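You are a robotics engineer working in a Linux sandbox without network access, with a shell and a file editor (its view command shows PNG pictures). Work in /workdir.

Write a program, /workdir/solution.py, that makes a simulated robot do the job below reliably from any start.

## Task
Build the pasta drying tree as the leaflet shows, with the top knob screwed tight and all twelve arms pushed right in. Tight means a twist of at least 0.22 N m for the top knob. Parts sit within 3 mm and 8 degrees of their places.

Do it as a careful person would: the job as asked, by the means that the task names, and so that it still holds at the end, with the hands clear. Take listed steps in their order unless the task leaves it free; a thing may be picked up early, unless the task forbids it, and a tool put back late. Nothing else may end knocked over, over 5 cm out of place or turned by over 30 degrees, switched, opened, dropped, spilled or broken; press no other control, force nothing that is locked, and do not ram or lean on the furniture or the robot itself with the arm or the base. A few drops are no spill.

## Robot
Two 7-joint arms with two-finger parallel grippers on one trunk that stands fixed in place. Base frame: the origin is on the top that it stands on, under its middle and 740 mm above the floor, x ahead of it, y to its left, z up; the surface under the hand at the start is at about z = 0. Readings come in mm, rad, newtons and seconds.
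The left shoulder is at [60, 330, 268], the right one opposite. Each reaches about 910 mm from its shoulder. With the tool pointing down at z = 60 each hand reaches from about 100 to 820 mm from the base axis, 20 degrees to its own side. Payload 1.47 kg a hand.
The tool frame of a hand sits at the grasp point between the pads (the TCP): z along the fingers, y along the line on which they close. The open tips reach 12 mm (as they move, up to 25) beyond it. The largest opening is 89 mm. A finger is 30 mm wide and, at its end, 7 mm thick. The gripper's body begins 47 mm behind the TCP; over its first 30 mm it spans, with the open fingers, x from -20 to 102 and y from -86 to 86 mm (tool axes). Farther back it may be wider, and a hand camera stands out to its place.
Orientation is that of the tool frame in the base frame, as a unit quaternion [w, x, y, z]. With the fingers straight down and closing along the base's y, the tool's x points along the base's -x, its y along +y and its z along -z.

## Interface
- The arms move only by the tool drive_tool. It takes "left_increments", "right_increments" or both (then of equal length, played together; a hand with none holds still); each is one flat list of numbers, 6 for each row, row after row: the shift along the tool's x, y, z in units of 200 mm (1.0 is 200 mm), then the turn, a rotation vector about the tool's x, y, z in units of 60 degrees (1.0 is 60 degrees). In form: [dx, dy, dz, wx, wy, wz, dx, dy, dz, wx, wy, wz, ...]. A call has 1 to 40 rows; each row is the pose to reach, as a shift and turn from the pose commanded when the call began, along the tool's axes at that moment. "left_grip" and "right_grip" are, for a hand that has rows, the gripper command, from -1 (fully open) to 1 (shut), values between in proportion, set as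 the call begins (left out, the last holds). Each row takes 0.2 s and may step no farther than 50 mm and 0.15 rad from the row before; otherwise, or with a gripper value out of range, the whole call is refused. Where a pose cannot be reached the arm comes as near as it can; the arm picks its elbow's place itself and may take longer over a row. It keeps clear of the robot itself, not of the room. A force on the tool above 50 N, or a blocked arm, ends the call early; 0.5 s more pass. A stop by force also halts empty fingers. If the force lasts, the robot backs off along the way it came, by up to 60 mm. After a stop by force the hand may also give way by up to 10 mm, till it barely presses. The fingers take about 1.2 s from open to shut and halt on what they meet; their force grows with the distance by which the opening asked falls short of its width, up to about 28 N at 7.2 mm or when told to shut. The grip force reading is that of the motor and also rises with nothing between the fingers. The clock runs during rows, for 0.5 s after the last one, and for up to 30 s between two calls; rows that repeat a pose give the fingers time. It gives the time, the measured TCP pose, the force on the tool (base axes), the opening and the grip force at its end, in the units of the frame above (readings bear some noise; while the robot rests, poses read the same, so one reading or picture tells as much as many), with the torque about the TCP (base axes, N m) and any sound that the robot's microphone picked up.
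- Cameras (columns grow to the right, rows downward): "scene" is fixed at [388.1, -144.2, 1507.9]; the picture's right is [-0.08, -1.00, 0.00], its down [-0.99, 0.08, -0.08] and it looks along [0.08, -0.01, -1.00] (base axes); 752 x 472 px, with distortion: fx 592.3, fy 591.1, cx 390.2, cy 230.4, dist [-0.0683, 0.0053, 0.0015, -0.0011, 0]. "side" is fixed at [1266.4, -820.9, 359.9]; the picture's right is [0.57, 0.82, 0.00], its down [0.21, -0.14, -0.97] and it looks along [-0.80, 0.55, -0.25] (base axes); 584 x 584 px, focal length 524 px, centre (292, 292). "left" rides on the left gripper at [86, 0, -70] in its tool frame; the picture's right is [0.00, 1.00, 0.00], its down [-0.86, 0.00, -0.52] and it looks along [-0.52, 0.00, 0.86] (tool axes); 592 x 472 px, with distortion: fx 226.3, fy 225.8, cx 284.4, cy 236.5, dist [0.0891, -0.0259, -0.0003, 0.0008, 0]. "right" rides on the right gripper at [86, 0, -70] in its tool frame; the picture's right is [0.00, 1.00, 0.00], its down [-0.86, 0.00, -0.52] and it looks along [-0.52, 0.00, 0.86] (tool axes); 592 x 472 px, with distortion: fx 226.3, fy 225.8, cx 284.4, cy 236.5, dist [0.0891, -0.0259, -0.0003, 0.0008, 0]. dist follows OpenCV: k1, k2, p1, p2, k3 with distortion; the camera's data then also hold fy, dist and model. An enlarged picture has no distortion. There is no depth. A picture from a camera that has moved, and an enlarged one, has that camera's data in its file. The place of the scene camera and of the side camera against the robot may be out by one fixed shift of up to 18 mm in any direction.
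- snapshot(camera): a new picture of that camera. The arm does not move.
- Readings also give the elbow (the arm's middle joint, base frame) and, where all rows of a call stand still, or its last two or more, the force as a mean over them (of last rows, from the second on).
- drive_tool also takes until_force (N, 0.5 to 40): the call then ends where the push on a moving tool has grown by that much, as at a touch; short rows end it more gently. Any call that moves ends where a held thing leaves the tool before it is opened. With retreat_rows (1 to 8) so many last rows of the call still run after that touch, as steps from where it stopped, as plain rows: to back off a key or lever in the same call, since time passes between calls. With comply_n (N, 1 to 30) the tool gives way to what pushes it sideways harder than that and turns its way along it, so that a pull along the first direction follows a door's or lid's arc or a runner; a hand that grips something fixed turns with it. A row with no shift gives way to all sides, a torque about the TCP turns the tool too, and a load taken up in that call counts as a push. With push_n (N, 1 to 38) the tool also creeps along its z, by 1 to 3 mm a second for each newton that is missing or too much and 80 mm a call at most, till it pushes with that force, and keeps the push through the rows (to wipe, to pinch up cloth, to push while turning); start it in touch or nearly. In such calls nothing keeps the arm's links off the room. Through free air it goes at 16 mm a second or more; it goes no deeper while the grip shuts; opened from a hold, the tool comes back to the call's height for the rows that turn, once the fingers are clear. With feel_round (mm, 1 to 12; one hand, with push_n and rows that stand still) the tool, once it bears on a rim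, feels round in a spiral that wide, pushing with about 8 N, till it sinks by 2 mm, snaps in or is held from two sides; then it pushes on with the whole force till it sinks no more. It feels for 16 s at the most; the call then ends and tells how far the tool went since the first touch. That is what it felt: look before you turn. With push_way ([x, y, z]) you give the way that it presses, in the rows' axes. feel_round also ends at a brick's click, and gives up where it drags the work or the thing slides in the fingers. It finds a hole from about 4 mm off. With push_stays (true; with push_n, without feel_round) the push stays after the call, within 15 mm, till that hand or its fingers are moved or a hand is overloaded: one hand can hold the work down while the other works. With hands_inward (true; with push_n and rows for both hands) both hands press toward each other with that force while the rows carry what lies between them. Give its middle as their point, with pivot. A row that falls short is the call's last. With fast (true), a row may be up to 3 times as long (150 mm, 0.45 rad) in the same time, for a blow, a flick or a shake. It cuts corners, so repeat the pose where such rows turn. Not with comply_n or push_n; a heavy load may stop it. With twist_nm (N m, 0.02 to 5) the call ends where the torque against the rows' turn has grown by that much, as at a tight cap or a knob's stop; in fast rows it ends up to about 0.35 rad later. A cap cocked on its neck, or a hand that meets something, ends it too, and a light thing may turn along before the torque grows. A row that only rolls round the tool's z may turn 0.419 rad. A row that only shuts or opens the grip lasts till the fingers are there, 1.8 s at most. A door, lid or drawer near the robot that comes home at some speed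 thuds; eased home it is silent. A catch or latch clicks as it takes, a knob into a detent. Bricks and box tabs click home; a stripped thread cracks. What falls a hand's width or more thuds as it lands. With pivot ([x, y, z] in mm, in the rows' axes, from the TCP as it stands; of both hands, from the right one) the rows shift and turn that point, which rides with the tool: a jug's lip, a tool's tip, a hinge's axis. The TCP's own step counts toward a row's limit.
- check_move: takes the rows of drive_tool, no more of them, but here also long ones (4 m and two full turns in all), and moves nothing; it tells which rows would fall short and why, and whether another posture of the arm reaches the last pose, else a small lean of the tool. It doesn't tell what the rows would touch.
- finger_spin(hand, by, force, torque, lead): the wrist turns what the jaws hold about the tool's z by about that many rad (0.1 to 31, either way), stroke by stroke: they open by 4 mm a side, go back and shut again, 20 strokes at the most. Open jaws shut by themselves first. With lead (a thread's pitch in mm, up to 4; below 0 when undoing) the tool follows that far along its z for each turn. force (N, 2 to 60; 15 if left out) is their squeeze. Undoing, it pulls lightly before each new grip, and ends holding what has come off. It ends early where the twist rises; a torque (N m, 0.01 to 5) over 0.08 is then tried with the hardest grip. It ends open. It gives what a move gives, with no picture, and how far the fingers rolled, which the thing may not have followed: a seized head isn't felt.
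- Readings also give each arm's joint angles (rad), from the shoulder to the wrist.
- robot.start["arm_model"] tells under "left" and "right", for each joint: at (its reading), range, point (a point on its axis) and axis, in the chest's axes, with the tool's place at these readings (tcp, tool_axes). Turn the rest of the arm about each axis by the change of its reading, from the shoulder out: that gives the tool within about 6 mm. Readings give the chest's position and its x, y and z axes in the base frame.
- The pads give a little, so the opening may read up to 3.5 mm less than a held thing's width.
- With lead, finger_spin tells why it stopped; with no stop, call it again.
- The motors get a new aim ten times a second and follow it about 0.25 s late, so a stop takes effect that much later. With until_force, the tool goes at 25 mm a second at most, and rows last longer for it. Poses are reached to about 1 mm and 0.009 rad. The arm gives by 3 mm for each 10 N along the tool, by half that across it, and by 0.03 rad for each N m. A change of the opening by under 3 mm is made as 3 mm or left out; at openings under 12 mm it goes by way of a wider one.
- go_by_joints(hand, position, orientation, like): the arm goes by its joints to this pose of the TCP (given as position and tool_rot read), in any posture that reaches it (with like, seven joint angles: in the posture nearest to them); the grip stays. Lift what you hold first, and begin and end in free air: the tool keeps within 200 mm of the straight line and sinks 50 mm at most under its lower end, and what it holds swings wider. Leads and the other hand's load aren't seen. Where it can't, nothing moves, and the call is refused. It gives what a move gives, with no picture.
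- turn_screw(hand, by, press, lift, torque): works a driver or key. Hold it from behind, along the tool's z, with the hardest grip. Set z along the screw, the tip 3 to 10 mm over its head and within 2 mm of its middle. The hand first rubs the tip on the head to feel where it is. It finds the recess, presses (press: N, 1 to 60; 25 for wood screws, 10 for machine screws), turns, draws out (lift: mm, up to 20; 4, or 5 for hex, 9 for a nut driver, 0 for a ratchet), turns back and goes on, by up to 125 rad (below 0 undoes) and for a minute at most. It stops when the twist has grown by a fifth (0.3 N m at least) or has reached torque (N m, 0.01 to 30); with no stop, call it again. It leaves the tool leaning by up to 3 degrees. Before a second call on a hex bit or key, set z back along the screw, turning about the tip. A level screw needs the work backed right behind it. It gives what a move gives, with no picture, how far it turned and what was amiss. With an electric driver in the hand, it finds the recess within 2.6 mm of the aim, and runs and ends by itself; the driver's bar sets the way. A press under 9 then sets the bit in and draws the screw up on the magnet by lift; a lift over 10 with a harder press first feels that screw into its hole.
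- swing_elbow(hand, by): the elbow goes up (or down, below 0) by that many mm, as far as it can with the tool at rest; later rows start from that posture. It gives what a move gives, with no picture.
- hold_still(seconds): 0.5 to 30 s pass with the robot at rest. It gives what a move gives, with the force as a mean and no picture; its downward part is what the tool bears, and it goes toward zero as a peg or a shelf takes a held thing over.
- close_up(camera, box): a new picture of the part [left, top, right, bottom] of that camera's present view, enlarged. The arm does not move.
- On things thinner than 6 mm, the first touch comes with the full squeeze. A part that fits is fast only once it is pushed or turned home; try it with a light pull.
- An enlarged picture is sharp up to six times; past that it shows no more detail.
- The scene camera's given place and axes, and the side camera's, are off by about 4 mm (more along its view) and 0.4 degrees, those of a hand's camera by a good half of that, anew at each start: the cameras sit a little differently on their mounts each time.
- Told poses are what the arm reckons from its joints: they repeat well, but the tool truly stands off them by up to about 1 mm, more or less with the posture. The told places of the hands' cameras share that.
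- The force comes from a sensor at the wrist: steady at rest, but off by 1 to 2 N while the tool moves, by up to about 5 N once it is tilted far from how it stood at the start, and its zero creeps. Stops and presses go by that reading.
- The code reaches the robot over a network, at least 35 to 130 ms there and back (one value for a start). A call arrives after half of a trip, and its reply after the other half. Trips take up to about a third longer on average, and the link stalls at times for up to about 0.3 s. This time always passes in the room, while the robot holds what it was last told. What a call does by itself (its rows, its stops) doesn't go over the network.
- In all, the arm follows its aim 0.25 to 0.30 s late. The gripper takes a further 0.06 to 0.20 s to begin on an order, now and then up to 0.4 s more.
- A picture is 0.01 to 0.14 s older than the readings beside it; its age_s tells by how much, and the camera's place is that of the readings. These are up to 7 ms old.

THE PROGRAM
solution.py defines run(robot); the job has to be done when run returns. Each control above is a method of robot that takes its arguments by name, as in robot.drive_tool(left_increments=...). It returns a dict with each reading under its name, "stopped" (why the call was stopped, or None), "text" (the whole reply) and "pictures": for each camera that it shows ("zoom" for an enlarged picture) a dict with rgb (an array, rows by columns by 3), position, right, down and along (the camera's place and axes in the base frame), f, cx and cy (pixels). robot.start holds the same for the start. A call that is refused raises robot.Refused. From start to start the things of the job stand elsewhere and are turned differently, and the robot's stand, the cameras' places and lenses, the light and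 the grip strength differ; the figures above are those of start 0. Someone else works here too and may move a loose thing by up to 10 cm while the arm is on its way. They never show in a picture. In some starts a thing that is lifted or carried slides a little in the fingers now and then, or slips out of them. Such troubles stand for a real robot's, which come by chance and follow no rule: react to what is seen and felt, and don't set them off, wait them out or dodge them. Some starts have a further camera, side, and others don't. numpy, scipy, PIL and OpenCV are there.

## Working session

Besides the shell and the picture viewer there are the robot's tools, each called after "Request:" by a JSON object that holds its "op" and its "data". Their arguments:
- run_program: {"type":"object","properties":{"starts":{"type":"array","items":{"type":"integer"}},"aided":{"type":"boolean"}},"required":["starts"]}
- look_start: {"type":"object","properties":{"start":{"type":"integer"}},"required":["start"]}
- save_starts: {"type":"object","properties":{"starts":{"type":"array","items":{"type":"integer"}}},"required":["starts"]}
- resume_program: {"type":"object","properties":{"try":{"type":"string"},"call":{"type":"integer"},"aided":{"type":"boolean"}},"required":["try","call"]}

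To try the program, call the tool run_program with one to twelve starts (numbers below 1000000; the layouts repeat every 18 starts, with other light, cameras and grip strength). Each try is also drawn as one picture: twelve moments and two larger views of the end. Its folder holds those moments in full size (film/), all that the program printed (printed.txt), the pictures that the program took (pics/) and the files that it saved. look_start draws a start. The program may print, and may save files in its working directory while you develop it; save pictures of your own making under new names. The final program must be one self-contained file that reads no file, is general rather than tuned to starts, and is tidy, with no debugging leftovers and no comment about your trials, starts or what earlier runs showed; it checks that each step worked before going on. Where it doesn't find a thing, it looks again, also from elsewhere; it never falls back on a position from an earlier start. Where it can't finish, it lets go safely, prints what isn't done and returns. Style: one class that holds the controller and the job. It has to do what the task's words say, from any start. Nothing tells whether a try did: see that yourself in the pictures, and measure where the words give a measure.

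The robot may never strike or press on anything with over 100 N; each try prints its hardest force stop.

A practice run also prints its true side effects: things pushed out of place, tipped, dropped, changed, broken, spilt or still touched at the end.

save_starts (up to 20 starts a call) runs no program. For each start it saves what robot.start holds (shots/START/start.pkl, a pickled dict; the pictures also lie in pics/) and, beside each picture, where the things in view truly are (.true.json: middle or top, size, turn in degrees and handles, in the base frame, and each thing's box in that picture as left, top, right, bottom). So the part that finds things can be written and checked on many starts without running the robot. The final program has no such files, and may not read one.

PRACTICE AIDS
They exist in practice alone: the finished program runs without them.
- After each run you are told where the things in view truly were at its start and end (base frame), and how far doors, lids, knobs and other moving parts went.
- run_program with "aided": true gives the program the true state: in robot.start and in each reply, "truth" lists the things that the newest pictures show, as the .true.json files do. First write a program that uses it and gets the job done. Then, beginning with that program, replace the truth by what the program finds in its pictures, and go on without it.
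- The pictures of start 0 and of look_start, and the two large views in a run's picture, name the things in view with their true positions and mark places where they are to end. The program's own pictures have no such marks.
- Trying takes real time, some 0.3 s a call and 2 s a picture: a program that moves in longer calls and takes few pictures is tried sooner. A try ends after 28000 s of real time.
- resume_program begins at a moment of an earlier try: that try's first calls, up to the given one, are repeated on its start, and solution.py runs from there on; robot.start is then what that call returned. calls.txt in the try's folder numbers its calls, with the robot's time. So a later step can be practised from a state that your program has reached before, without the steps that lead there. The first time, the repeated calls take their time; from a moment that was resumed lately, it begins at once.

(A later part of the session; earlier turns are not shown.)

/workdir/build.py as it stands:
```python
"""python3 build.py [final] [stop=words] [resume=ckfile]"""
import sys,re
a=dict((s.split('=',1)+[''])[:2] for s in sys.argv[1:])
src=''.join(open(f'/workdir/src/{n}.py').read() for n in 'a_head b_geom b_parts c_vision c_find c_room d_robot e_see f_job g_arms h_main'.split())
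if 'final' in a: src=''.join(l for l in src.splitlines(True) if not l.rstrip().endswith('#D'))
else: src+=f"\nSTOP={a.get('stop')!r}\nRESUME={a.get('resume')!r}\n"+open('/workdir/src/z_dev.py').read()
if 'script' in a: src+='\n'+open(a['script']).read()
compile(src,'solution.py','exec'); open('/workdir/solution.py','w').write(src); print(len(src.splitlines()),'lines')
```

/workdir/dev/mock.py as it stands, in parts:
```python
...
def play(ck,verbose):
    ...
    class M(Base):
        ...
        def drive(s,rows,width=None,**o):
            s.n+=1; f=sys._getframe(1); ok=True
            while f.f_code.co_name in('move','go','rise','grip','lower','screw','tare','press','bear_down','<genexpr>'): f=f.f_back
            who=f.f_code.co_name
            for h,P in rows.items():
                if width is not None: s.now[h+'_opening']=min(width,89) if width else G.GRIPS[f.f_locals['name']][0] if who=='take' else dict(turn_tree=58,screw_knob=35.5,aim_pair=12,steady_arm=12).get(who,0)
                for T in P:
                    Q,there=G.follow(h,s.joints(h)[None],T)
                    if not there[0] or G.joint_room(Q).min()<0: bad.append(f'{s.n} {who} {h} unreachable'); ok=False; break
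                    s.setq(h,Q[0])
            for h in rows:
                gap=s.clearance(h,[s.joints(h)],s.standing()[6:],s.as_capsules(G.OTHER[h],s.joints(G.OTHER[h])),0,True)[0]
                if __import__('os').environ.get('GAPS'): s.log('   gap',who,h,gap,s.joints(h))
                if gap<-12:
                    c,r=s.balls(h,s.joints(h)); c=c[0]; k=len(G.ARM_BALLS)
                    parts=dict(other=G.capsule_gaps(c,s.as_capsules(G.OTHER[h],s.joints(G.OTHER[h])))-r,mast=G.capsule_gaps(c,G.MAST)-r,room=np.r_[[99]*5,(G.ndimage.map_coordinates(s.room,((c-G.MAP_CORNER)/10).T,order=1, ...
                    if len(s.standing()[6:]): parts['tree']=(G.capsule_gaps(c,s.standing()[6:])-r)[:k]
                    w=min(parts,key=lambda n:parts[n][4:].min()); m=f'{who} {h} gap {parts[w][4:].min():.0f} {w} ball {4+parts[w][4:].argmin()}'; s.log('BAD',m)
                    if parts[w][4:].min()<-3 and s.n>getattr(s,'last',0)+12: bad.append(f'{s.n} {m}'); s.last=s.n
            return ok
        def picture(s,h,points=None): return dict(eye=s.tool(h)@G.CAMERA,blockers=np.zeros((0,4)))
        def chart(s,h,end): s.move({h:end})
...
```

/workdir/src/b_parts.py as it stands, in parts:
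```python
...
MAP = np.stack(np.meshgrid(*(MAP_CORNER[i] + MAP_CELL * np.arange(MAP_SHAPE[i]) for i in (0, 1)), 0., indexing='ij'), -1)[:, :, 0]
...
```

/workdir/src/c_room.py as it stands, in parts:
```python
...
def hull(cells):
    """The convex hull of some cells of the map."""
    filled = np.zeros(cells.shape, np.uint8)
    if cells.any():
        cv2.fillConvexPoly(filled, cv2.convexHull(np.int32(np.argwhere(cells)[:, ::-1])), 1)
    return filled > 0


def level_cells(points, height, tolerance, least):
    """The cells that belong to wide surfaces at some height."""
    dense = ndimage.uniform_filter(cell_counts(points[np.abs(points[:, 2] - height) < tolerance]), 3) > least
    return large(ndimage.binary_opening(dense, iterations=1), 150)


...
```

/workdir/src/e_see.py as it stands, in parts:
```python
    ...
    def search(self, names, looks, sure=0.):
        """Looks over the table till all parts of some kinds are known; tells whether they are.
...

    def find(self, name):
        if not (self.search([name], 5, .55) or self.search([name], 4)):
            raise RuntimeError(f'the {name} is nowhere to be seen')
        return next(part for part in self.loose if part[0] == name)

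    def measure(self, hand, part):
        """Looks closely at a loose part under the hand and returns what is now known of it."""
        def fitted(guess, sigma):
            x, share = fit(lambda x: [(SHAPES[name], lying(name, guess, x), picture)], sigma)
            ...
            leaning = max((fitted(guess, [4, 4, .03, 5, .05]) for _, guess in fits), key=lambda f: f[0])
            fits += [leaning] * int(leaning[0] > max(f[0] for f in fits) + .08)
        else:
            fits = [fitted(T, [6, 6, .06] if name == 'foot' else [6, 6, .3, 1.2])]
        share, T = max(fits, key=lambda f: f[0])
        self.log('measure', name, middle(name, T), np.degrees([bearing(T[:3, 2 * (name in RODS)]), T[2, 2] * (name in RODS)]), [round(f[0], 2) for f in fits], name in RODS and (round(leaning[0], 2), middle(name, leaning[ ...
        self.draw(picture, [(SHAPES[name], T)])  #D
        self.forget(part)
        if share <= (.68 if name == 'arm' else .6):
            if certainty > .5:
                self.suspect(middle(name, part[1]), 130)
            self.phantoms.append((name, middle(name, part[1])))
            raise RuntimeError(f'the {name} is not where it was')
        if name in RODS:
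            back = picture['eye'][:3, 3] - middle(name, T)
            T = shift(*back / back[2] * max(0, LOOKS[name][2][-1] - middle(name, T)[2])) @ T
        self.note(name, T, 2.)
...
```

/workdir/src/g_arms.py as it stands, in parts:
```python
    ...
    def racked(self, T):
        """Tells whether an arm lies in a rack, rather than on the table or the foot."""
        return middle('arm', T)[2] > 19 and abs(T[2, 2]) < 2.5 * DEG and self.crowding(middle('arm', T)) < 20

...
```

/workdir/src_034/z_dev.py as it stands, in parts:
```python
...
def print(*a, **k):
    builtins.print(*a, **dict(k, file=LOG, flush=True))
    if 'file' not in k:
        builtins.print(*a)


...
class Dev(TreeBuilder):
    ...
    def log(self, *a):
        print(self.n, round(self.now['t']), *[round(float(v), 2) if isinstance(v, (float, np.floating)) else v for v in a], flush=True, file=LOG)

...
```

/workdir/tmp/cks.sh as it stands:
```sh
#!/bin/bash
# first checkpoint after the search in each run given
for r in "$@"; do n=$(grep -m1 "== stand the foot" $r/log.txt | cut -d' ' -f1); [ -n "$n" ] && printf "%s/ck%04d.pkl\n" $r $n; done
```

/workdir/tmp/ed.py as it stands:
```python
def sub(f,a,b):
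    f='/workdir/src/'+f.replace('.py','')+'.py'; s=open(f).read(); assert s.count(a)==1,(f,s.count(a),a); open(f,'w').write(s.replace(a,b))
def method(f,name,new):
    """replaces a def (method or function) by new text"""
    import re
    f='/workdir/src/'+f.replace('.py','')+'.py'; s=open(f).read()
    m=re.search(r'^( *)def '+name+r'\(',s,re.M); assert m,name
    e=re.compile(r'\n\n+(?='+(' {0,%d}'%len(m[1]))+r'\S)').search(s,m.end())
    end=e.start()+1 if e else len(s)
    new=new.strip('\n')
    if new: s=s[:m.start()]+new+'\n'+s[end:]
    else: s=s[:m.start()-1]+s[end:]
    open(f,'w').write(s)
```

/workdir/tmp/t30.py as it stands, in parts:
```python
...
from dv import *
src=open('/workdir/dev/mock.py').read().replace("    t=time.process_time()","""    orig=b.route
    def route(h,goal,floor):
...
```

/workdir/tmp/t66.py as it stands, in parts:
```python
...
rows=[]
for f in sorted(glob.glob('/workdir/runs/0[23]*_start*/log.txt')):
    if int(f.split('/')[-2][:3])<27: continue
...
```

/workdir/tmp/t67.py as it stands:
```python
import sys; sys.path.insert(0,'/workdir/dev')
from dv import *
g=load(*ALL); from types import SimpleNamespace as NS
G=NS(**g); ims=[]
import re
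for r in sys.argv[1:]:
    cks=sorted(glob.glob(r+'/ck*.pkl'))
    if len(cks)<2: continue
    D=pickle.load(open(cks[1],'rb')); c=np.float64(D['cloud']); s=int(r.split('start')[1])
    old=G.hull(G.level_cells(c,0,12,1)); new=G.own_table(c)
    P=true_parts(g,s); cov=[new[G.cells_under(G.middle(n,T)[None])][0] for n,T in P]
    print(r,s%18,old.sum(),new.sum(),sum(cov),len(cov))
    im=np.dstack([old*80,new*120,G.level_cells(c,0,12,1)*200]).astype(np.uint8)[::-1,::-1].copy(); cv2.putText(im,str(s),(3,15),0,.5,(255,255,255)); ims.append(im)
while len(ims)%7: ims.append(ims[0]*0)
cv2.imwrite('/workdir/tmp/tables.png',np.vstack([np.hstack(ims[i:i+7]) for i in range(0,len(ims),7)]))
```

View /workdir/tmp/tables.png

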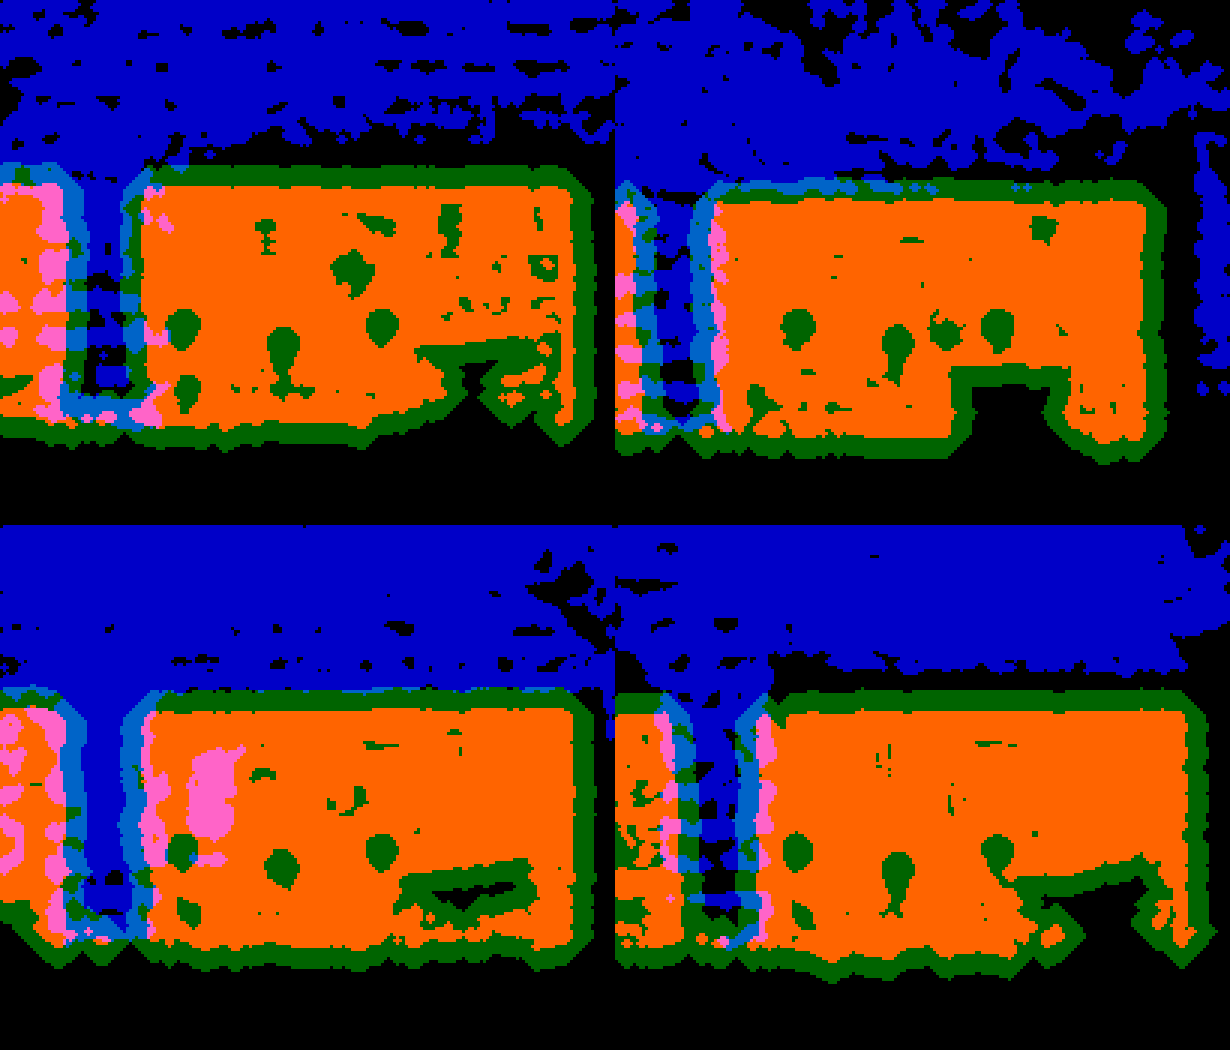

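```bash
cd /workdir; cat > tmp/e101.py <<'EOF'
import sys; sys.path.insert(0,'/workdir/tmp')
from ed import *
method('c_room','own_table','''
def own_table(points):
    """The cells of the table that the robot stands on; another one may stand beyond a gap."""
    cells = level_cells(points, 0, 12, 1)
    groups = ndimage.label(ndimage.distance_transform_edt(ndimage.distance_transform_edt(~cells) < 7) > 12)[0]
    own = np.isin(groups, groups[(groups > 0) & (np.linalg.norm(MAP - (300, -200, 0), axis=2) < 650)])
    return hull(cells & (ndimage.distance_transform_edt(~own) < 10))
''')
EOF
python3 tmp/e101.py; export OMP_NUM_THREADS=1 OPENBLAS_NUM_THREADS=1; python3 tmp/t67.py runs/028_* runs/032_* runs/033_* runs/034_* | awk '{printf "%s:%s/%s/%s  ", $2,$3,$4,$5}'; cp tmp/tables.png tmp/tables1.png; sed -i 's/c=np.float64(D\[.cloud.\]); s=/c=np.float64(D["cloud"]); c=c[:int(len(c)*float(__import__("os").environ.get("F",1)))]; s=/' tmp/t67.py; echo;  F=.3 python3 tmp/t67.py runs/028_* runs/032_* runs/033_* runs/034_* | awk '{printf "%s:%s/%s/%s  ", $2,$3,$4,$5}'; python3 -c "
import cv2,numpy as np
cv2.imwrite('/workdir/tmp/tables.png',np.vstack([cv2.imread('/workdir/tmp/tables1.png'),cv2.imread('/workdir/tmp/tables.png')]))"
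```

```text
0:15570/10873/16  3:14075/11199/16  4:10184/10089/16  6:10841/10685/16  8:15887/10834/16  10:10684/10652/16  11:16038/11226/16  13:15783/11830/16  14:10529/10373/16  15:11294/10956/16  12:15704/10971/16  14:11265/11158/16  16:10575/9987/16  17:8972/8931/16  1:15594/11751/16  2:9724/9724/16  3:15139/10410/16  5:10943/10732/16  7:15178/11333/16  9:14281/11892/16  1:15407/11616/16  2:8760/8725/16  3:9418/8906/16  5:10463/10322/16  1:15870/11424/16  2:8945/8945/16  3:11232/10410/16  5:15805/11958/16  
0:7575/7530/16  3:8760/8503/16  4:5405/5291/13  6:4331/4151/14  8:7760/7217/16  10:3881/3696/11  11:9561/8954/16  13:9728/9666/16  14:5279/4655/16  15:5562/5475/16  12:6202/5858/15  14:6385/6244/16  16:5778/5646/13  17:4228/4212/11  1:11927/9879/16  2:1812/1805/7  3:6457/6240/15  5:6198/6021/16  7:8766/8581/16  9:8880/8880/16  1:10463/10067/16  2:4750/4572/13  3:5255/4493/15  5:4080/4061/15  1:9990/9384/16  2:1223/1223/4  3:5429/5313/15  5:8469/8443/16  
```

View /workdir/tmp/tables.png

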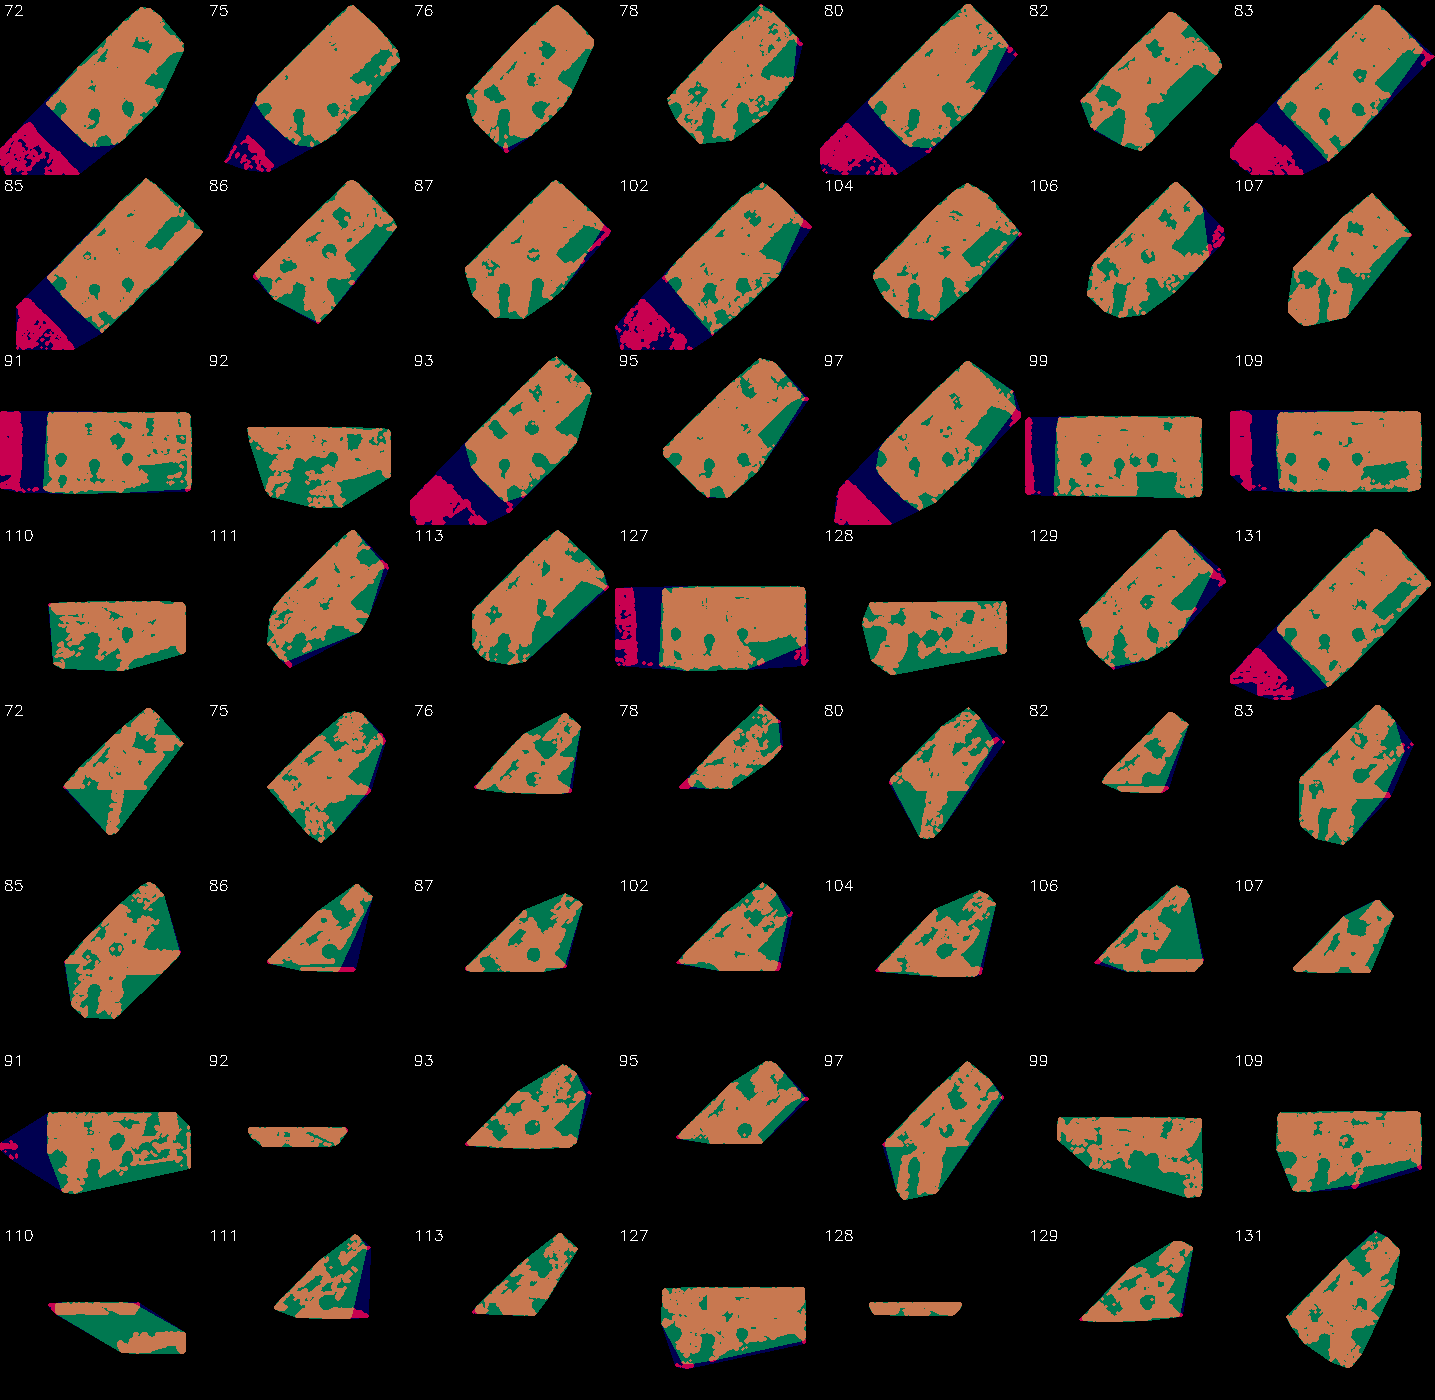

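```bash
cd /workdir; python3 - <<'EOF'
import sys; sys.path.insert(0,'tmp')
from ed import *
sub('c_room',"np.linalg.norm(MAP - (300, -200, 0), axis=2) < 650","np.linalg.norm(MAP - (250, 0, 0), axis=2) < 600")
import glob,re,ast
names='foot cherry wand post walnut spacer knob'.split()
print(' '*16,*[f'{n:>12}' for n in names])
for r in sorted(glob.glob('runs/03[234]_*')):
    best={n:[] for n in names}; meas={n:[] for n in names}
    for l in open(r+'/log.txt'):
        if '  found [' in l:
            for n,s in ast.literal_eval(l.split('found ')[1]):
                if n in best: best[n].append(s)
        m=re.search(r'measure (\w+) \[.*?\] \[.*?\] (\[.*?\])',l)
        if m and m[1] in meas: meas[m[1]].append(max(ast.literal_eval(m[2])))
    print(f'{r[5:]:16}',*[f'{max(best[n],default=0):5.2f}/{max(meas[n],default=0):4.2f}{len(best[n]):2d}' for n in names])
EOF
```

```text
                         foot       cherry         wand         post       walnut       spacer         knob
032_start102      0.89/0.91 1  0.85/0.95 4  0.89/0.85 5  0.84/0.83 1  1.00/0.88 2  0.90/0.90 3  1.00/0.88 3
032_start104      0.94/0.00 1  0.80/0.95 3  0.92/0.92 2  0.82/0.93 2  1.00/0.87 2  0.97/0.97 3  1.00/0.95 2
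032_start106      0.98/0.90 3  0.90/0.96 4  0.90/0.96 3  0.93/0.96 2  1.00/0.77 4  0.94/0.93 3  1.00/0.95 3
032_start107      1.00/0.97 2  0.83/0.93 3  0.83/0.87 2  0.83/0.92 2  0.85/0.88 1  0.89/0.96 2  0.98/0.92 2
032_start91       0.97/0.92 2  0.84/0.98 3  0.94/0.95 4  0.94/1.00 1  0.95/0.90 3  0.88/0.94 4  1.00/0.96 3
032_start92       0.95/0.93 5  0.96/0.0015  0.95/0.0032  0.86/0.91 4  1.00/0.0020  0.95/0.0031  1.00/0.0027
032_start93       0.94/0.00 1  0.82/0.95 1  0.91/0.94 1  0.80/0.89 1  0.88/0.95 1  1.00/1.00 4  1.00/0.97 2
032_start95       0.95/0.91 2  0.84/0.75 2  0.85/0.96 3  0.90/0.87 1  0.86/0.90 3  0.92/0.92 4  1.00/0.92 3
032_start97       0.90/0.93 2  0.86/0.89 3  0.86/0.88 4  0.76/0.87 2  0.94/0.83 3  0.94/0.91 7  1.00/0.93 6
032_start99       0.91/0.86 4  0.82/0.64 4  0.84/0.89 4  0.83/0.96 2  1.00/1.00 5  0.90/0.93 3  1.00/0.90 6
033_start109      0.95/0.91 2  0.91/0.97 3  0.83/0.89 5  0.95/0.96 1  0.96/0.97 4  0.89/0.96 3  1.00/0.95 4
033_start110      0.99/0.93 2  0.94/0.91 3  0.95/0.87 1  0.91/0.96 1  0.97/0.86 2  0.84/1.00 2  1.00/0.96 2
033_start111      0.95/0.00 2  0.78/0.90 1  0.91/0.95 2  0.90/0.96 2  0.87/0.91 1  0.88/1.00 1  0.97/0.95 2
033_start113      1.00/0.91 2  0.93/0.92 4  0.87/0.99 2  0.90/0.83 2  0.93/0.91 1  0.85/0.95 4  1.00/0.99 3
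034_start127      0.99/0.94 4  0.84/0.0014  0.89/0.0022  0.00/0.00 0  0.93/0.0016  0.92/0.0026  1.00/0.0031
034_start128      0.96/0.90 2  0.84/0.92 3  0.92/0.85 4  0.85/0.83 2  1.00/0.86 1  0.70/0.95 1  0.88/0.92 1
034_start129      0.94/0.00 1  0.87/0.97 2  0.91/0.95 2  0.77/0.86 1  1.00/0.96 1  0.87/1.00 2  1.00/0.92 3
034_start131      0.98/0.90 2  0.91/0.0012  0.88/0.0014  0.91/0.00 9  0.99/0.0019  0.91/0.9120  1.00/0.0035
```

```bash
cd /workdir; grep -H "is not in the\|left the tool" runs/0[23]*/log.txt | cut -c1-170; echo; cat runs/03[234]*/printed.txt | grep Could | sed 's/push in [0-9]* arms/push in N arms/; s/left\|right/H/' | sort | uniq -c | sort -rn | head -40
```

```text
runs/021_start40/log.txt:366 592   ! drive_tool stopped in row 3 (right hand): the held thing left the tool
runs/021_start40/log.txt:Could not push in 12 arms: the arm is not in the right hand as it should be
runs/027_start70/log.txt:249 367   ! drive_tool stopped in row 3 (right hand): the held thing left the tool
runs/027_start70/log.txt:Could not fit the cherry: the cherry is not in the right hand as it should be
runs/028_start76/log.txt:Could not fit the walnut: the walnut is not in the right hand as it should be
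runs/028_start76/log.txt:175 262   ! go_by_joints stopped (right hand): the held thing left the tool
runs/028_start80/log.txt:369 608   ! go_by_joints heard: thud | stopped (right hand): the held thing left the tool
runs/028_start80/log.txt:Could not push in 12 arms: the arm is not in the right hand as it should be
runs/028_start82/log.txt:408 611   ! go_by_joints stopped (right hand): the held thing left the tool
runs/028_start82/log.txt:Could not push in 10 arms: the arm is not in the right hand as it should be
runs/028_start82/log.txt:421 632   ! go_by_joints heard: thud | stopped (right hand): the held thing left the tool
runs/028_start82/log.txt:Could not push in 10 arms: the arm is not in the right hand as it should be
runs/028_start82/log.txt:445 665   ! go_by_joints stopped (right hand): the held thing left the tool
runs/028_start82/log.txt:Could not push in 10 arms: the arm is not in the right hand as it should be
runs/028_start87/log.txt:1545 2116   ! go_by_joints heard: thud | hardest press of base, trunk or arm so far: 142 N | stopped (right hand): the held thing left the tool
runs/028_start87/log.txt:Could not push in 2 arms: the arm is not in the right hand as it should be
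runs/032_start104/log.txt:316 533   ! go_by_joints stopped (right hand): the held thing left the tool
runs/032_start104/log.txt:Could not push in 12 arms: the arm is not in the right hand as it should be
runs/032_start107/log.txt:41 65   ! drive_tool stopped in row 6 (left hand): the held thing left the tool
runs/032_start107/log.txt:Could not stand the foot: the foot is not in the left hand as it should be
runs/032_start93/log.txt:716 1056   ! drive_tool stopped in row 3 (left hand): the held thing left the tool
runs/032_start93/log.txt:Could not push in 6 arms: the arm is not in the left hand as it should be
runs/032_start95/log.txt:547 821   ! go_by_joints heard: thud | stopped (right hand): the held thing left the tool
runs/032_start95/log.txt:Could not push in 10 arms: the arm is not in the right hand as it should be
runs/033_start109/log.txt:1365 1946   ! go_by_joints stopped (left hand): the held thing left the tool
runs/033_start109/log.txt:Could not push in 2 arms: the arm is not in the left hand as it should be
runs/033_start109/log.txt:1366 1947   ! go_by_joints stopped (left hand): the held thing left the tool
runs/033_start113/log.txt:Could not fit the cherry: the cherry is not in the right hand as it should be
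runs/033_start113/log.txt:159 234   ! go_by_joints stopped (right hand): the held thing left the tool
runs/033_start113/log.txt:988 1355   ! drive_tool stopped in row 3 (right hand): the held thing left the tool
runs/033_start113/log.txt:Could not push in 2 arms: the arm is not in the right hand as it should be
runs/034_start129/log.txt:387 617   ! go_by_joints heard: thud | stopped (right hand): the held thing left the tool
runs/034_start129/log.txt:Could not push in 12 arms: the arm is not in the right hand as it should be

     19 Could not stand the foot: the foot is nowhere to be seen
     18 Could not push in N arms: the H hand did not get to its place
     18 Could not fit the post: the post is nowhere to be seen
     14 Could not push in N arms: an arm did not go into its hole
     10 Could not push in N arms: the H hand did not get hold of the arm
      9 Could not push in N arms: the H hand found no way
      8 Could not push in N arms: the tree does not look as it should
      6 Could not push in N arms: the arm is not in the H hand as it should be
      6 Could not push in N arms: the H hand did not get an arm
      5 Could not push in N arms: the arm is not where it was
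      4 Could not stand the foot: the H hand did not get hold of the arm
      4 Could not fit the post: the tree does not look as it should
      3 Could not bring far parts nearer: the H hand did not get hold of the arm
      2 Could not stand the foot: the H hand did not get hold of the foot
      2 Could not stand the foot: no good place for the tree is known
      2 Could not fit the spacer: the H hand did not get hold of the spacer
      1 Could not stand the foot: the foot is not where it was
      1 Could not stand the foot: the foot is not in the H hand as it should be
      1 Could not push in N arms: two arms are not H in
      1 Could not push in N arms: the hands found no way to the tree
      1 Could not push in N arms: the H arm met something
      1 Could not fit the walnut: the walnut is not where it was
      1 Could not fit the walnut: the H hand did not get hold of the walnut
      1 Could not fit the spacer: the H arm met something
      1 Could not fit the cherry: the cherry is not where it was
      1 Could not fit the cherry: the cherry is not in the H hand as it should be
      1 Could not fit the cherry: the cherry does not go in
      1 Could not fit the cherry: the H hand did not get hold of the cherry
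```

```bash
cd /workdir; cat > tmp/e102.py <<'EOF'
import sys; sys.path.insert(0,'/workdir/tmp')
from ed import *
method('e_see','find','''
    def find(self, name):
        """Returns what is known of a part. If it is not found, a false sighting may hide it: the next search starts afresh."""
        if not (self.search([name], 5, .55) or self.search([name], 4)):
            self.loose, self.phantoms = [part for part in self.loose if part[0] == 'arm' and self.racked(part[1])], []
            raise RuntimeError(f'the {name} is nowhere to be seen')
        return next(part for part in self.loose if part[0] == name)
''')
sub('e_see',"(.68 if name == 'arm' else .6)","(.68 if name == 'arm' else .6 - .02 * min(self.setbacks, 4))")
s=open('/workdir/dev/mock.py').read()
s=s.replace("            return ok\n","            return ok and not (who=='put_away' and 'until_force' in o)\n")
s=s.replace("while f.f_code.co_name in('move'","while f.f_code.co_name in('move'")
open('/workdir/dev/mock.py','w').write(s)
EOF
python3 tmp/e102.py; python3 build.py; export OMP_NUM_THREADS=1 OPENBLAS_NUM_THREADS=1; time (tmp/cks.sh runs/034_start{127,128,129,131} runs/033_start{109,110,111,113} runs/032_start{91,92,93,95,97,99,102,104,106,107} | DROP=1 xargs -P2 -n1 timeout 270 python3 dev/mock.py)
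```

```text
2317 lines
127 layout 1 site [410. 280.] calls 1063 moved 11 turns 5 noroute 12 cpu 45 | Could not push in 10 arms: the arm is not in the right hand as it should be; Could not push in 6 arms: the arm is not in the left hand as it should be; Could not push in 2 arms: the right hand did not get an arm; Could not push in 2 arms: the right hand did not get an arm; Could not push in 2 arms: the arm is not in the left hand as it should be; Could not push in 2 arms: the left hand did not get an arm; Could not push in 2 arms: the left hand did not get an arm; Not done: push in 2 arms
128 layout 2 site [170. -20.] calls 991 moved 14 turns 6 noroute 3 cpu 69 | Could not stand the foot: no good place for the tree is known; Could not stand the foot: no good place for the tree is known; Could not push in 10 arms: the arm is not in the left hand as it should be; Could not push in 6 arms: the arm is not in the right hand as it should be; Could not push in 2 arms: the right hand did not get an arm; Could not push in 2 arms: the right hand did not get an arm; Could not push in 2 arms: the arm is not in the left hand as it should be; The tree is built.
129 layout 3 site [ 368. -271.] calls 725 moved 8 turns 4 noroute 1 cpu 34 | Could not push in 10 arms: the arm is not in the left hand as it should be; Could not push in 6 arms: the arm is not in the left hand as it should be; Could not push in 2 arms: the arm is not in the right hand as it should be; The tree is built.
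109 layout 1 site [410. 280.] calls 906 moved 11 turns 5 noroute 0 cpu 33 | Could not push in 10 arms: the arm is not in the left hand as it should be; Could not push in 6 arms: the arm is not in the left hand as it should be; Could not push in 2 arms: the left hand did not get an arm; Could not push in 2 arms: the left hand did not get an arm; Could not push in 2 arms: the arm is not in the right hand as it should be; The tree is built.
131 layout 5 site [ 400. -280.] calls 910 moved 8 turns 4 noroute 2 cpu 46 | 104 chart left gap -52 other ball 26; Could not push in 10 arms: the arm is not in the right hand as it should be; Could not push in 6 arms: the arm is not in the right hand as it should be; Could not push in 2 arms: the right hand did not get an arm; Could not push in 2 arms: the right hand did not get an arm; Could not push in 2 arms: the arm is not in the left hand as it should be; The tree is built.
111 layout 3 site [ 380. -230.] calls 775 moved 9 turns 4 noroute 1 cpu 36 | Could not push in 10 arms: the arm is not in the right hand as it should be; Could not push in 6 arms: the arm is not in the right hand as it should be; 530 take left unreachable; Could not push in 2 arms: the arm is not in the right hand as it should be; The tree is built.
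113 layout 5 site [ 390. -280.] calls 743 moved 8 turns 5 noroute 5 cpu 52 | Could not push in 10 arms: the arm is not in the right hand as it should be; Could not push in 6 arms: the arm is not in the left hand as it should be; Could not push in 2 arms: the arm is not in the right hand as it should be; The tree is built.
110 layout 2 site [170. -20.] calls 1511 moved 72 turns 5 noroute 1 cpu 94 | Could not push in 10 arms: the arm is not in the left hand as it should be; Could not push in 6 arms: the arm is not in the left hand as it should be; Could not push in 4 arms: the left hand did not get an arm; Could not push in 4 arms: the left hand did not get an arm; Could not push in 4 arms: the left hand did not get an arm; Could not push in 4 arms: the left hand did not get an arm; Could not push in 4 arms: the left hand did not get an arm; Not done: push in 4 arms
92 layout 2 site [170. -30.] calls 832 moved 11 turns 6 noroute 0 cpu 39 | Could not push in 10 arms: the arm is not in the right hand as it should be; Could not push in 6 arms: the arm is not in the left hand as it should be; Could not push in 2 arms: the arm is not in the left hand as it should be; The tree is built.
91 layout 1 site [410. 280.] calls 997 moved 12 turns 5 noroute 12 cpu 46 | Could not push in 10 arms: the arm is not in the left hand as it should be; Could not push in 6 arms: the arm is not in the right hand as it should be; Could not push in 2 arms: the right hand did not get an arm; Could not push in 2 arms: the right hand did not get an arm; Could not push in 2 arms: the arm is not in the left hand as it should be; The tree is built.
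93 layout 3 site [ 380. -230.] calls 782 moved 8 turns 6 noroute 0 cpu 35 | Could not push in 10 arms: the arm is not in the left hand as it should be; Could not push in 6 arms: the arm is not in the right hand as it should be; Could not push in 2 arms: the arm is not in the right hand as it should be; The tree is built.
95 layout 5 site [ 420. -240.] calls 819 moved 11 turns 4 noroute 2 cpu 53 | Could not push in 10 arms: the arm is not in the left hand as it should be; Could not push in 6 arms: the arm is not in the right hand as it should be; Could not push in 2 arms: the arm is not in the right hand as it should be; The tree is built.
97 layout 7 site [ 390. -320.] calls 897 moved 4 turns 4 noroute 0 cpu 41 | Could not push in 10 arms: the arm is not in the left hand as it should be; Could not push in 6 arms: the arm is not in the right hand as it should be; Could not push in 6 arms: the right hand found no way; Could not push in 2 arms: the arm is not in the right hand as it should be; Could not push in 2 arms: the right hand did not get an arm; Could not push in 2 arms: the right hand did not get an arm; Could not push in 2 arms: the right hand did not get an arm; Not done: push in 2 arms
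99 layout 9 site [ 370. -260.] calls 803 moved 8 turns 4 noroute 3 cpu 46 | Could not push in 10 arms: the arm is not in the right hand as it should be; Could not push in 6 arms: the arm is not in the right hand as it should be; Could not push in 2 arms: the right hand did not get an arm; Could not push in 2 arms: the right hand did not get an arm; Could not push in 2 arms: the arm is not in the right hand as it should be; The tree is built.
102 layout 12 site [ 460. -260.] calls 749 moved 8 turns 6 noroute 0 cpu 29 | Could not push in 10 arms: the arm is not in the left hand as it should be; Could not push in 6 arms: the arm is not in the left hand as it should be; Could not push in 2 arms: the arm is not in the left hand as it should be; The tree is built.
104 layout 14 site [ 420. -300.] calls 277 moved 3 turns 1 noroute 0 cpu 10 | 271 inspect_pair left unreachable; Could not push in 12 arms: the left hand did not get to its place; Traceback (most recent call last):
  File "/workdir/dev/mock.py", line 91, in play
    try: b.build()
         ~~~~~~~^^
  File "all", line 2201, in build
  File "all", line 2147, in fit_pair
  File "/workdir/dev/mock.py", line 62, in face_pair
    s.true.append(('arm',T)); s.now[h+'_opening']=0; s.log('DROP',c,np.linalg.norm(c-s.tree[:3,3])); s.still_holds(h)
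                                                                                                     ~~~~~~~~~~~~~^^^
  File "all", line 1271, in still_holds
TypeError: 'NoneType' object is not subscriptable

106 layout 16 site [ 390. -270.] calls 731 moved 8 turns 4 noroute 2 cpu 39 | Could not push in 10 arms: the arm is not in the right hand as it should be; Could not push in 6 arms: the arm is not in the left hand as it should be; Could not push in 2 arms: the arm is not in the right hand as it should be; The tree is built.
107 layout 17 site [ 380. -240.] calls 784 moved 10 turns 4 noroute 0 cpu 45 | Could not push in 10 arms: the arm is not in the right hand as it should be; Could not push in 6 arms: the arm is not in the right hand as it should be; Could not push in 2 arms: the arm is not in the right hand as it should be; The tree is built.
real	6m54.683s
user	13m18.639s
sys	0m8.476s
```

```bash
cd /workdir; for s in 99 109; do echo "#### $s"; grep -n "push in 2 arms" tmp/mock$s.txt | head -1; awk '/== push in 2 arms/{f=1} f' tmp/mock$s.txt | grep -v "hold \|locate\|inspect\|pressed\|tap \|entered" | cut -c1-260 | head -50; done
```

```text
#### 99
227:589 == push in 2 arms
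589 == push in 2 arms
589 glance [310. 170.   0.] left 0.4
592   found [('arm', np.float64(0.9))]
592 glance [-160.  -10.    0.] right 3.6
596   found []
596 glance [200. 600.   0.] left 0.7
599   found [('arm', np.float64(0.9))]
599 glance [ 420. -310.    0.] right 2.1
602   found [('arm', np.float64(0.9))]
602 glance [-190.  300.    0.] left 1.8
605   found []
605 glance [ -60. -540.    0.] right 0.8
608   found []
608 glance [ 330. -800.    0.] right 0.5
611   found []
611 glance [360. 590.   0.] left 0.5
614   found [('arm', np.float64(0.9))]
614 glance [360. 120.   0.] right 0.4
617   found []
617 turn 60.0 right 0.9
624   torque [0, 0, 0] [0 0 0]
625   torque [0, 0, 0] [0 0 0]
627 pair 4 -91 0.6
627 choose_arm left 13.3 ('left', array([330., 490.,   6.]), True)
634 take left arm [-0.05  0.03 -0.75] 12
636 put_away left left arm [360. 215.  22.]
641 choose_arm left 0.8 ('left', array([360., 215.,  22.]), False)
646 take left arm [ 0.   -0.01  0.01] 12
648 choose_arm right inf []
Could not push in 2 arms: the right hand did not get an arm
648 == push in 2 arms
648 glance [330. -30.   0.] right 0.2
653   found []
653 glance [ 320. -470.    0.] right 0.7
656   found [('arm', np.float64(0.9))]
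656 glance [ -50. -230.    0.] right 0.9
660   found []
660 glance [340.  80.   0.] right 0.6
664   found []
664 glance [ 400. -500.    0.] right 0.5
667   found [('arm', np.float64(0.9))]
667 glance [ -50. -370.    0.] right 1.5
670   found []
670 glance [400.   0.   0.] right 0.9
674   found []
674 glance [ 430. -570.    0.] right 0.4
677   found [('arm', np.float64(0.9))]
677 glance [-70. -40.   0.] right 2.3
681   found []
681 pair 4 -91 0.6
#### 109
234:676 == push in 2 arms
676 == push in 2 arms
676 glance [-110.   30.    0.] left 4.2
681   found []
681 glance [450. -60.   0.] right 0.4
684   found []
684 glance [320. 430.   0.] left 0.4
687   found [('arm', np.float64(0.9)), ('arm', np.float64(0.9))]
687 glance [ 380. -540.    0.] right 0.6
690   found []
690 glance [-160. -420.    0.] right 1.6
694   found []
694 glance [-130.  410.    0.] left 2.1
697   found []
697 glance [ -10. -870.    0.] right 0.3
699   found []
699 glance [ 480. -930.    0.] right 1.6
702   found []
702 glance [430. -40.   0.] right 0.5
705   found []
705 turn -60.0 left 2.0
714   torque [0, 0, 0] [0 0 0]
715   torque [0, 0, 0] [0 0 0]
717 pair 0 -92 0.4
717 choose_arm left inf []
Could not push in 2 arms: the left hand did not get an arm
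717 == push in 2 arms
717 glance [370.  70.   0.] right 0.1
719   found []
719 glance [170. 450.   0.] left 0.9
724   found [('arm', np.float64(0.9))]
724 glance [410.  50.   0.] right 0.1
726   found []
726 glance [-20. 100.   0.] right 0.7
731   found []
731 glance [460. 440.   0.] left 1.0
735   found [('arm', np.float64(0.9)), ('arm', np.float64(0.9))]
735 glance [ 20. 440.   0.] left 0.6
737   found []
737 glance [470. -60.   0.] right 0.6
740   found []
740 glance [480. 440.   0.] left 1.0
744   found [('arm', np.float64(0.9)), ('arm', np.float64(0.9))]
744 glance [-20.  60.   0.] right 0.4
748   found []
748 pair 0 -92 0.4
748 choose_arm left inf []
Could not push in 2 arms: the left hand did not get an arm
748 == push in 2 arms
748 glance [370.  70.   0.] right 0.5
751   found []
```

```bash
cd /workdir; for s in 127 97; do echo "#### $s"; awk '/== push in 2 arms/{f=1} f' tmp/mock$s.txt | grep -v "hold \|locate\|inspect\|pressed\|tap \|entered" | cut -c1-220 | head -70; done; echo "### 110"; awk '/== push in 6 arms/{f=1} f' tmp/mock110.txt | grep -v "hold \|locate\|inspect\|pressed\|tap \|entered" | cut -c1-220 | head -70
```

```text
#### 127
683 == push in 2 arms
683 glance [300. 450.   0.] left 0.3
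686   found [('arm', np.float64(0.9))]
686 glance [ 390. -520.    0.] right 0.9
690   found [('arm', np.float64(1.8))]
690 glance [-160.   80.    0.] left 2.6
693   found []
693 glance [470.  20.   0.] right 0.5
696   found []
696 glance [380. 440.   0.] left 1.7
699   found [('arm', np.float64(0.9))]
699 glance [-160. -320.    0.] left 1.7
704   found []
704 glance [ 450. -910.    0.] right 1.5
706   found []
706 glance [  10. -710.    0.] right 0.6
709   found []
709 glance [-160.  280.    0.] left 1.5
714   found []
714 turn 60.0 left 0.6
721   torque [0, 0, 0] [0 0 0]
722   torque [0, 0, 0] [0 0 0]
724 pair 8 -92 0.5
724 choose_arm left 20.9 ('right', array([ 465., -550.,   22.]), True)
731 take right arm [-0.01  0.    0.  ] 12
733 put_away right left arm [300.1   65.04  22.  ]
740 choose_arm left -4.1 ('left', array([300.1 ,  65.04,  22.  ]), False)
752 take left arm [ 0.01 -0.    0.  ] 12
754 choose_arm right inf []
Could not push in 2 arms: the right hand did not get an arm
754 == push in 2 arms
754 glance [350.  70.   0.] right 0.9
762   found []
762 glance [210. 460.   0.] right 2.0
765   found [('arm', np.float64(0.9))]
765 glance [480. -40.   0.] right 0.3
767   found []
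767 glance [390. 440.   0.] right 3.4
769   found [('arm', np.float64(0.9))]
769 glance [-50. 140.   0.] right 2.3
777   found []
777 glance [ 20. 460.   0.] right 2.3
781 no route right [-0.81 -0.27  2.28  1.28  0.37  1.27 -0.24] True
782 no route right [-0.81 -0.27  2.28  1.28  0.37  1.27 -0.24] True
783 no route right [ 0.8   0.33  1.1   1.28 -0.28  1.25  0.1 ] True
784 no route right [ 0.8   0.33  1.1   1.28 -0.28  1.25  0.1 ] True
785 no route right [ 1.64  0.19  0.01  1.29  0.11  1.23 -0.1 ] True
786 no route right [ 1.64  0.19  0.01  1.29  0.11  1.23 -0.1 ] True
786 glance [ 20. 460.   0.] left inf
786 glance [ 20. 460.   0.] right 2.9
790   found []
790 glance [ 470. -150.    0.] right 0.5
792   found []
792 glance [-160. -340.    0.] right 2.1
796   found []
796 pair 8 -92 0.5
796 choose_arm right inf []
Could not push in 2 arms: the right hand did not get an arm
796 == push in 2 arms
796 glance [350.  70.   0.] right 1.0
800   found []
800 glance [210. 460.   0.] right 2.5
804   found [('arm', np.float64(0.9))]
804   takes arm True None [('right', inf)]
804 glance [480. -40.   0.] right 0.1
806   found []
806   takes arm True None [('right', inf)]
806 glance [-50. 140.   0.] right 1.7
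813   found []
813   takes arm True None [('right', inf)]
#### 97
573 == push in 2 arms
573 turn 60.0 right 1.9
584   torque [0, 0, 0] [0 0 0]
585   torque [0, 0, 0] [0 0 0]
587 pair 4 -93 1.4
587 choose_arm left 2.0 ('left', array([151.54,  27.31,  22.  ]), False)
594 take left arm [ 0.01 -0.    0.01] 12
596 choose_arm right 14.5 ('right', array([210., -80.,   6.]), True)
607 take right arm [ 0.   -0.01 -0.07] 12
609 put_away right right arm [178.35  48.95  22.  ]
615 choose_arm right 1.1 ('right', array([178.35,  48.95,  22.  ]), False)
622 take right arm [ 0.02 -0.01 -0.04] 12
624 face 4 1.0
634 DROP [ 358.26 -521.4     6.  ] 204.0
Could not push in 2 arms: the arm is not in the right hand as it should be
634 == push in 2 arms
634 glance [ 490. -460.    0.] right 0.7
638   found [('arm', np.float64(0.9))]
638   takes arm True None [('right', inf)]
638   takes arm True None [('right', inf)]
638 glance [ 370. -480.    0.] right 0.9
640   found [('arm', np.float64(0.9))]
640   takes arm True None [('right', inf)]
640 glance [350. -30.   0.] right 0.3
643   found []
643   takes arm True None [('right', inf)]
643 glance [-100.    0.    0.] right 6.8
646   found []
646   takes arm True None [('right', inf)]
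646 glance [ 500. -490.    0.] right 1.0
650   found [('arm', np.float64(0.9))]
650   takes arm True None [('right', inf)]
650 glance [-140.  280.    0.] right 2.2
656   found []
656   takes arm True None [('right', inf)]
656 glance [   0. -460.    0.] right 3.4
661   found []
661   takes arm True None [('right', inf)]
661 glance [ 490. -910.    0.] right 3.0
667   found []
667   takes arm True None [('right', inf)]
667 glance [470. -30.   0.] right 0.2
669   found []
669   takes arm True None [('right', inf)]
669 pair 4 -93 1.4
669 choose_arm right inf [(array([ 358., -521.,    6.]), np.float64(0.8986963903937668))]
Could not push in 2 arms: the right hand did not get an arm
669 == push in 2 arms
669 glance [ 620. -400.    0.] right 0.6
671   found [('arm', np.float64(0.9))]
671   takes arm True None [('right', inf)]
671   takes arm True None [('right', inf)]
671 glance [220.  40.   0.] right 0.5
674   found []
674   takes arm True None [('right', inf)]
674 glance [  60. -490.    0.] right 2.6
680   found [('arm', np.float64(0.9))]
680   takes arm True None [('right', inf)]
680 glance [ 620. -400.    0.] right 0.8
683   found [('arm', np.float64(0.9))]
683   takes arm True None [('right', inf)]
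683 glance [270.  30.   0.] right 1.0
685   found []
685   takes arm True None [('right', inf)]
685 glance [  20. -450.    0.] right 2.6
690   found []
690   takes arm True None [('right', inf)]
690 glance [ 570. -700.    0.] right 1.7
693   found [('arm', np.float64(0.9))]
693   takes arm True None [('right', inf)]
### 110
575 == push in 6 arms
575 turn 30.0 right 0.4
586   torque [0, 0, 0] [0 0 0]
587   torque [0, 0, 0] [0 0 0]
589 pair 0 -48 2.8
589 choose_arm left -6.6 ('left', array([208., 148.,  22.]), False)
598 take left arm [ 0.07  0.03 -0.12] 12
600 choose_arm right 4.9 ('right', array([ 166., -533.,   22.]), False)
609 take right arm [ 0.01  0.04 -0.  ] 12
611 face 0 2.7
619 DROP [ 21.59 167.61   6.  ] 239.3
Could not push in 6 arms: the arm is not in the left hand as it should be
619 == push in 6 arms
619 glance [190. 140.   0.] left 1.0
622   found [('arm', np.float64(0.9)), ('arm', np.float64(0.9))]
622   takes arm True None [('left', np.float64(7.2))]
630 pair 0 -48 2.8
630 choose_arm left -1.9 ('left', array([ 21.59, 167.61,   6.  ]), True)
635 take left arm [-0.   -0.01 -0.  ] 12
637 put_away left left arm [250. 340.   6.]
646 choose_arm left 14.5 ('left', array([250., 340.,   6.]), True)
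651 take left arm [ 0.01 -0.    0.  ] 12
653 put_away left left arm [243. 144.  22.]
661 choose_arm left -7.4 ('left', array([243., 144.,  22.]), False)
673 take left arm [-0.01  0.02  0.01] 12
675 face 0 2.6
702 == push in 4 arms
702 turn -60.0 right 0.4
711   torque [0, 0, 0] [0 0 0]
712   torque [0, 0, 0] [0 0 0]
714 pair 2 -48 2.8
714 choose_arm left 15.2 ('left', array([240., 280.,   6.]), True)
723 take left arm [-0.01  0.03 -0.58] 12
725 put_away left left arm [250. 310.   6.]
730 choose_arm left 13.0 ('left', array([250., 310.,   6.]), True)
735 take left arm [ 0.01  0.03 -0.62] 12
737 put_away left left arm [270. 320.   6.]
742 choose_arm left 22.9 ('right', array([ 250., -360.,    6.]), True)
751 take right arm [ 0.03 -0.01 -0.62] 12
753 put_away right left arm [ 230. -360.    6.]
758 choose_arm left 12.8 ('left', array([270., 320.,   6.]), True)
763 take left arm [ 0.    0.02 -0.77] 12
765 put_away left left arm [260. 340.   6.]
770 choose_arm left 12.9 ('left', array([260., 340.,   6.]), True)
775 take left arm [ 0.01  0.02 -0.66] 12
777 put_away left left arm [270. 340.   6.]
782 choose_arm left 21.9 ('right', array([ 230., -360.,    6.]), True)
787 take right arm [ 0.01 -0.05 -0.5 ] 12
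789 put_away right left arm [ 230. -370.    6.]
794 choose_arm left 12.7 ('left', array([270., 340.,   6.]), True)
799 take left arm [ 0.01  0.02 -0.71] 12
801 put_away left left arm [260. 320.   6.]
Could not push in 4 arms: the left hand did not get an arm
806 == push in 4 arms
806 pair 2 -48 2.8
806 choose_arm left 12.9 ('left', array([260., 320.,   6.]), True)
811 take left arm [ 0.    0.03 -0.72] 12
813 put_away left left arm [260. 310.   6.]
818 choose_arm left 21.8 ('right', array([ 230., -370.,    6.]), True)
823 take right arm [ 0.01 -0.04 -0.51] 12
825 put_away right left arm [ 250. -340.    6.]
830 choose_arm left 12.9 ('left', array([260., 310.,   6.]), True)
835 take left arm [-0.    0.03 -0.72] 12
837 put_away left left arm [250. 330.   6.]
842 choose_arm left 13.1 ('left', array([250., 330.,   6.]), True)
847 take left arm [ 0.02  0.02 -0.62] 12
849 put_away left left arm [250. 340.   6.]
855 choose_arm left 21.3 ('right', array([ 250., -340.,    6.]), True)
860 take right arm [ 0.02 -0.02 -0.63] 12
862 put_away right left arm [ 230. -370.    6.]
```

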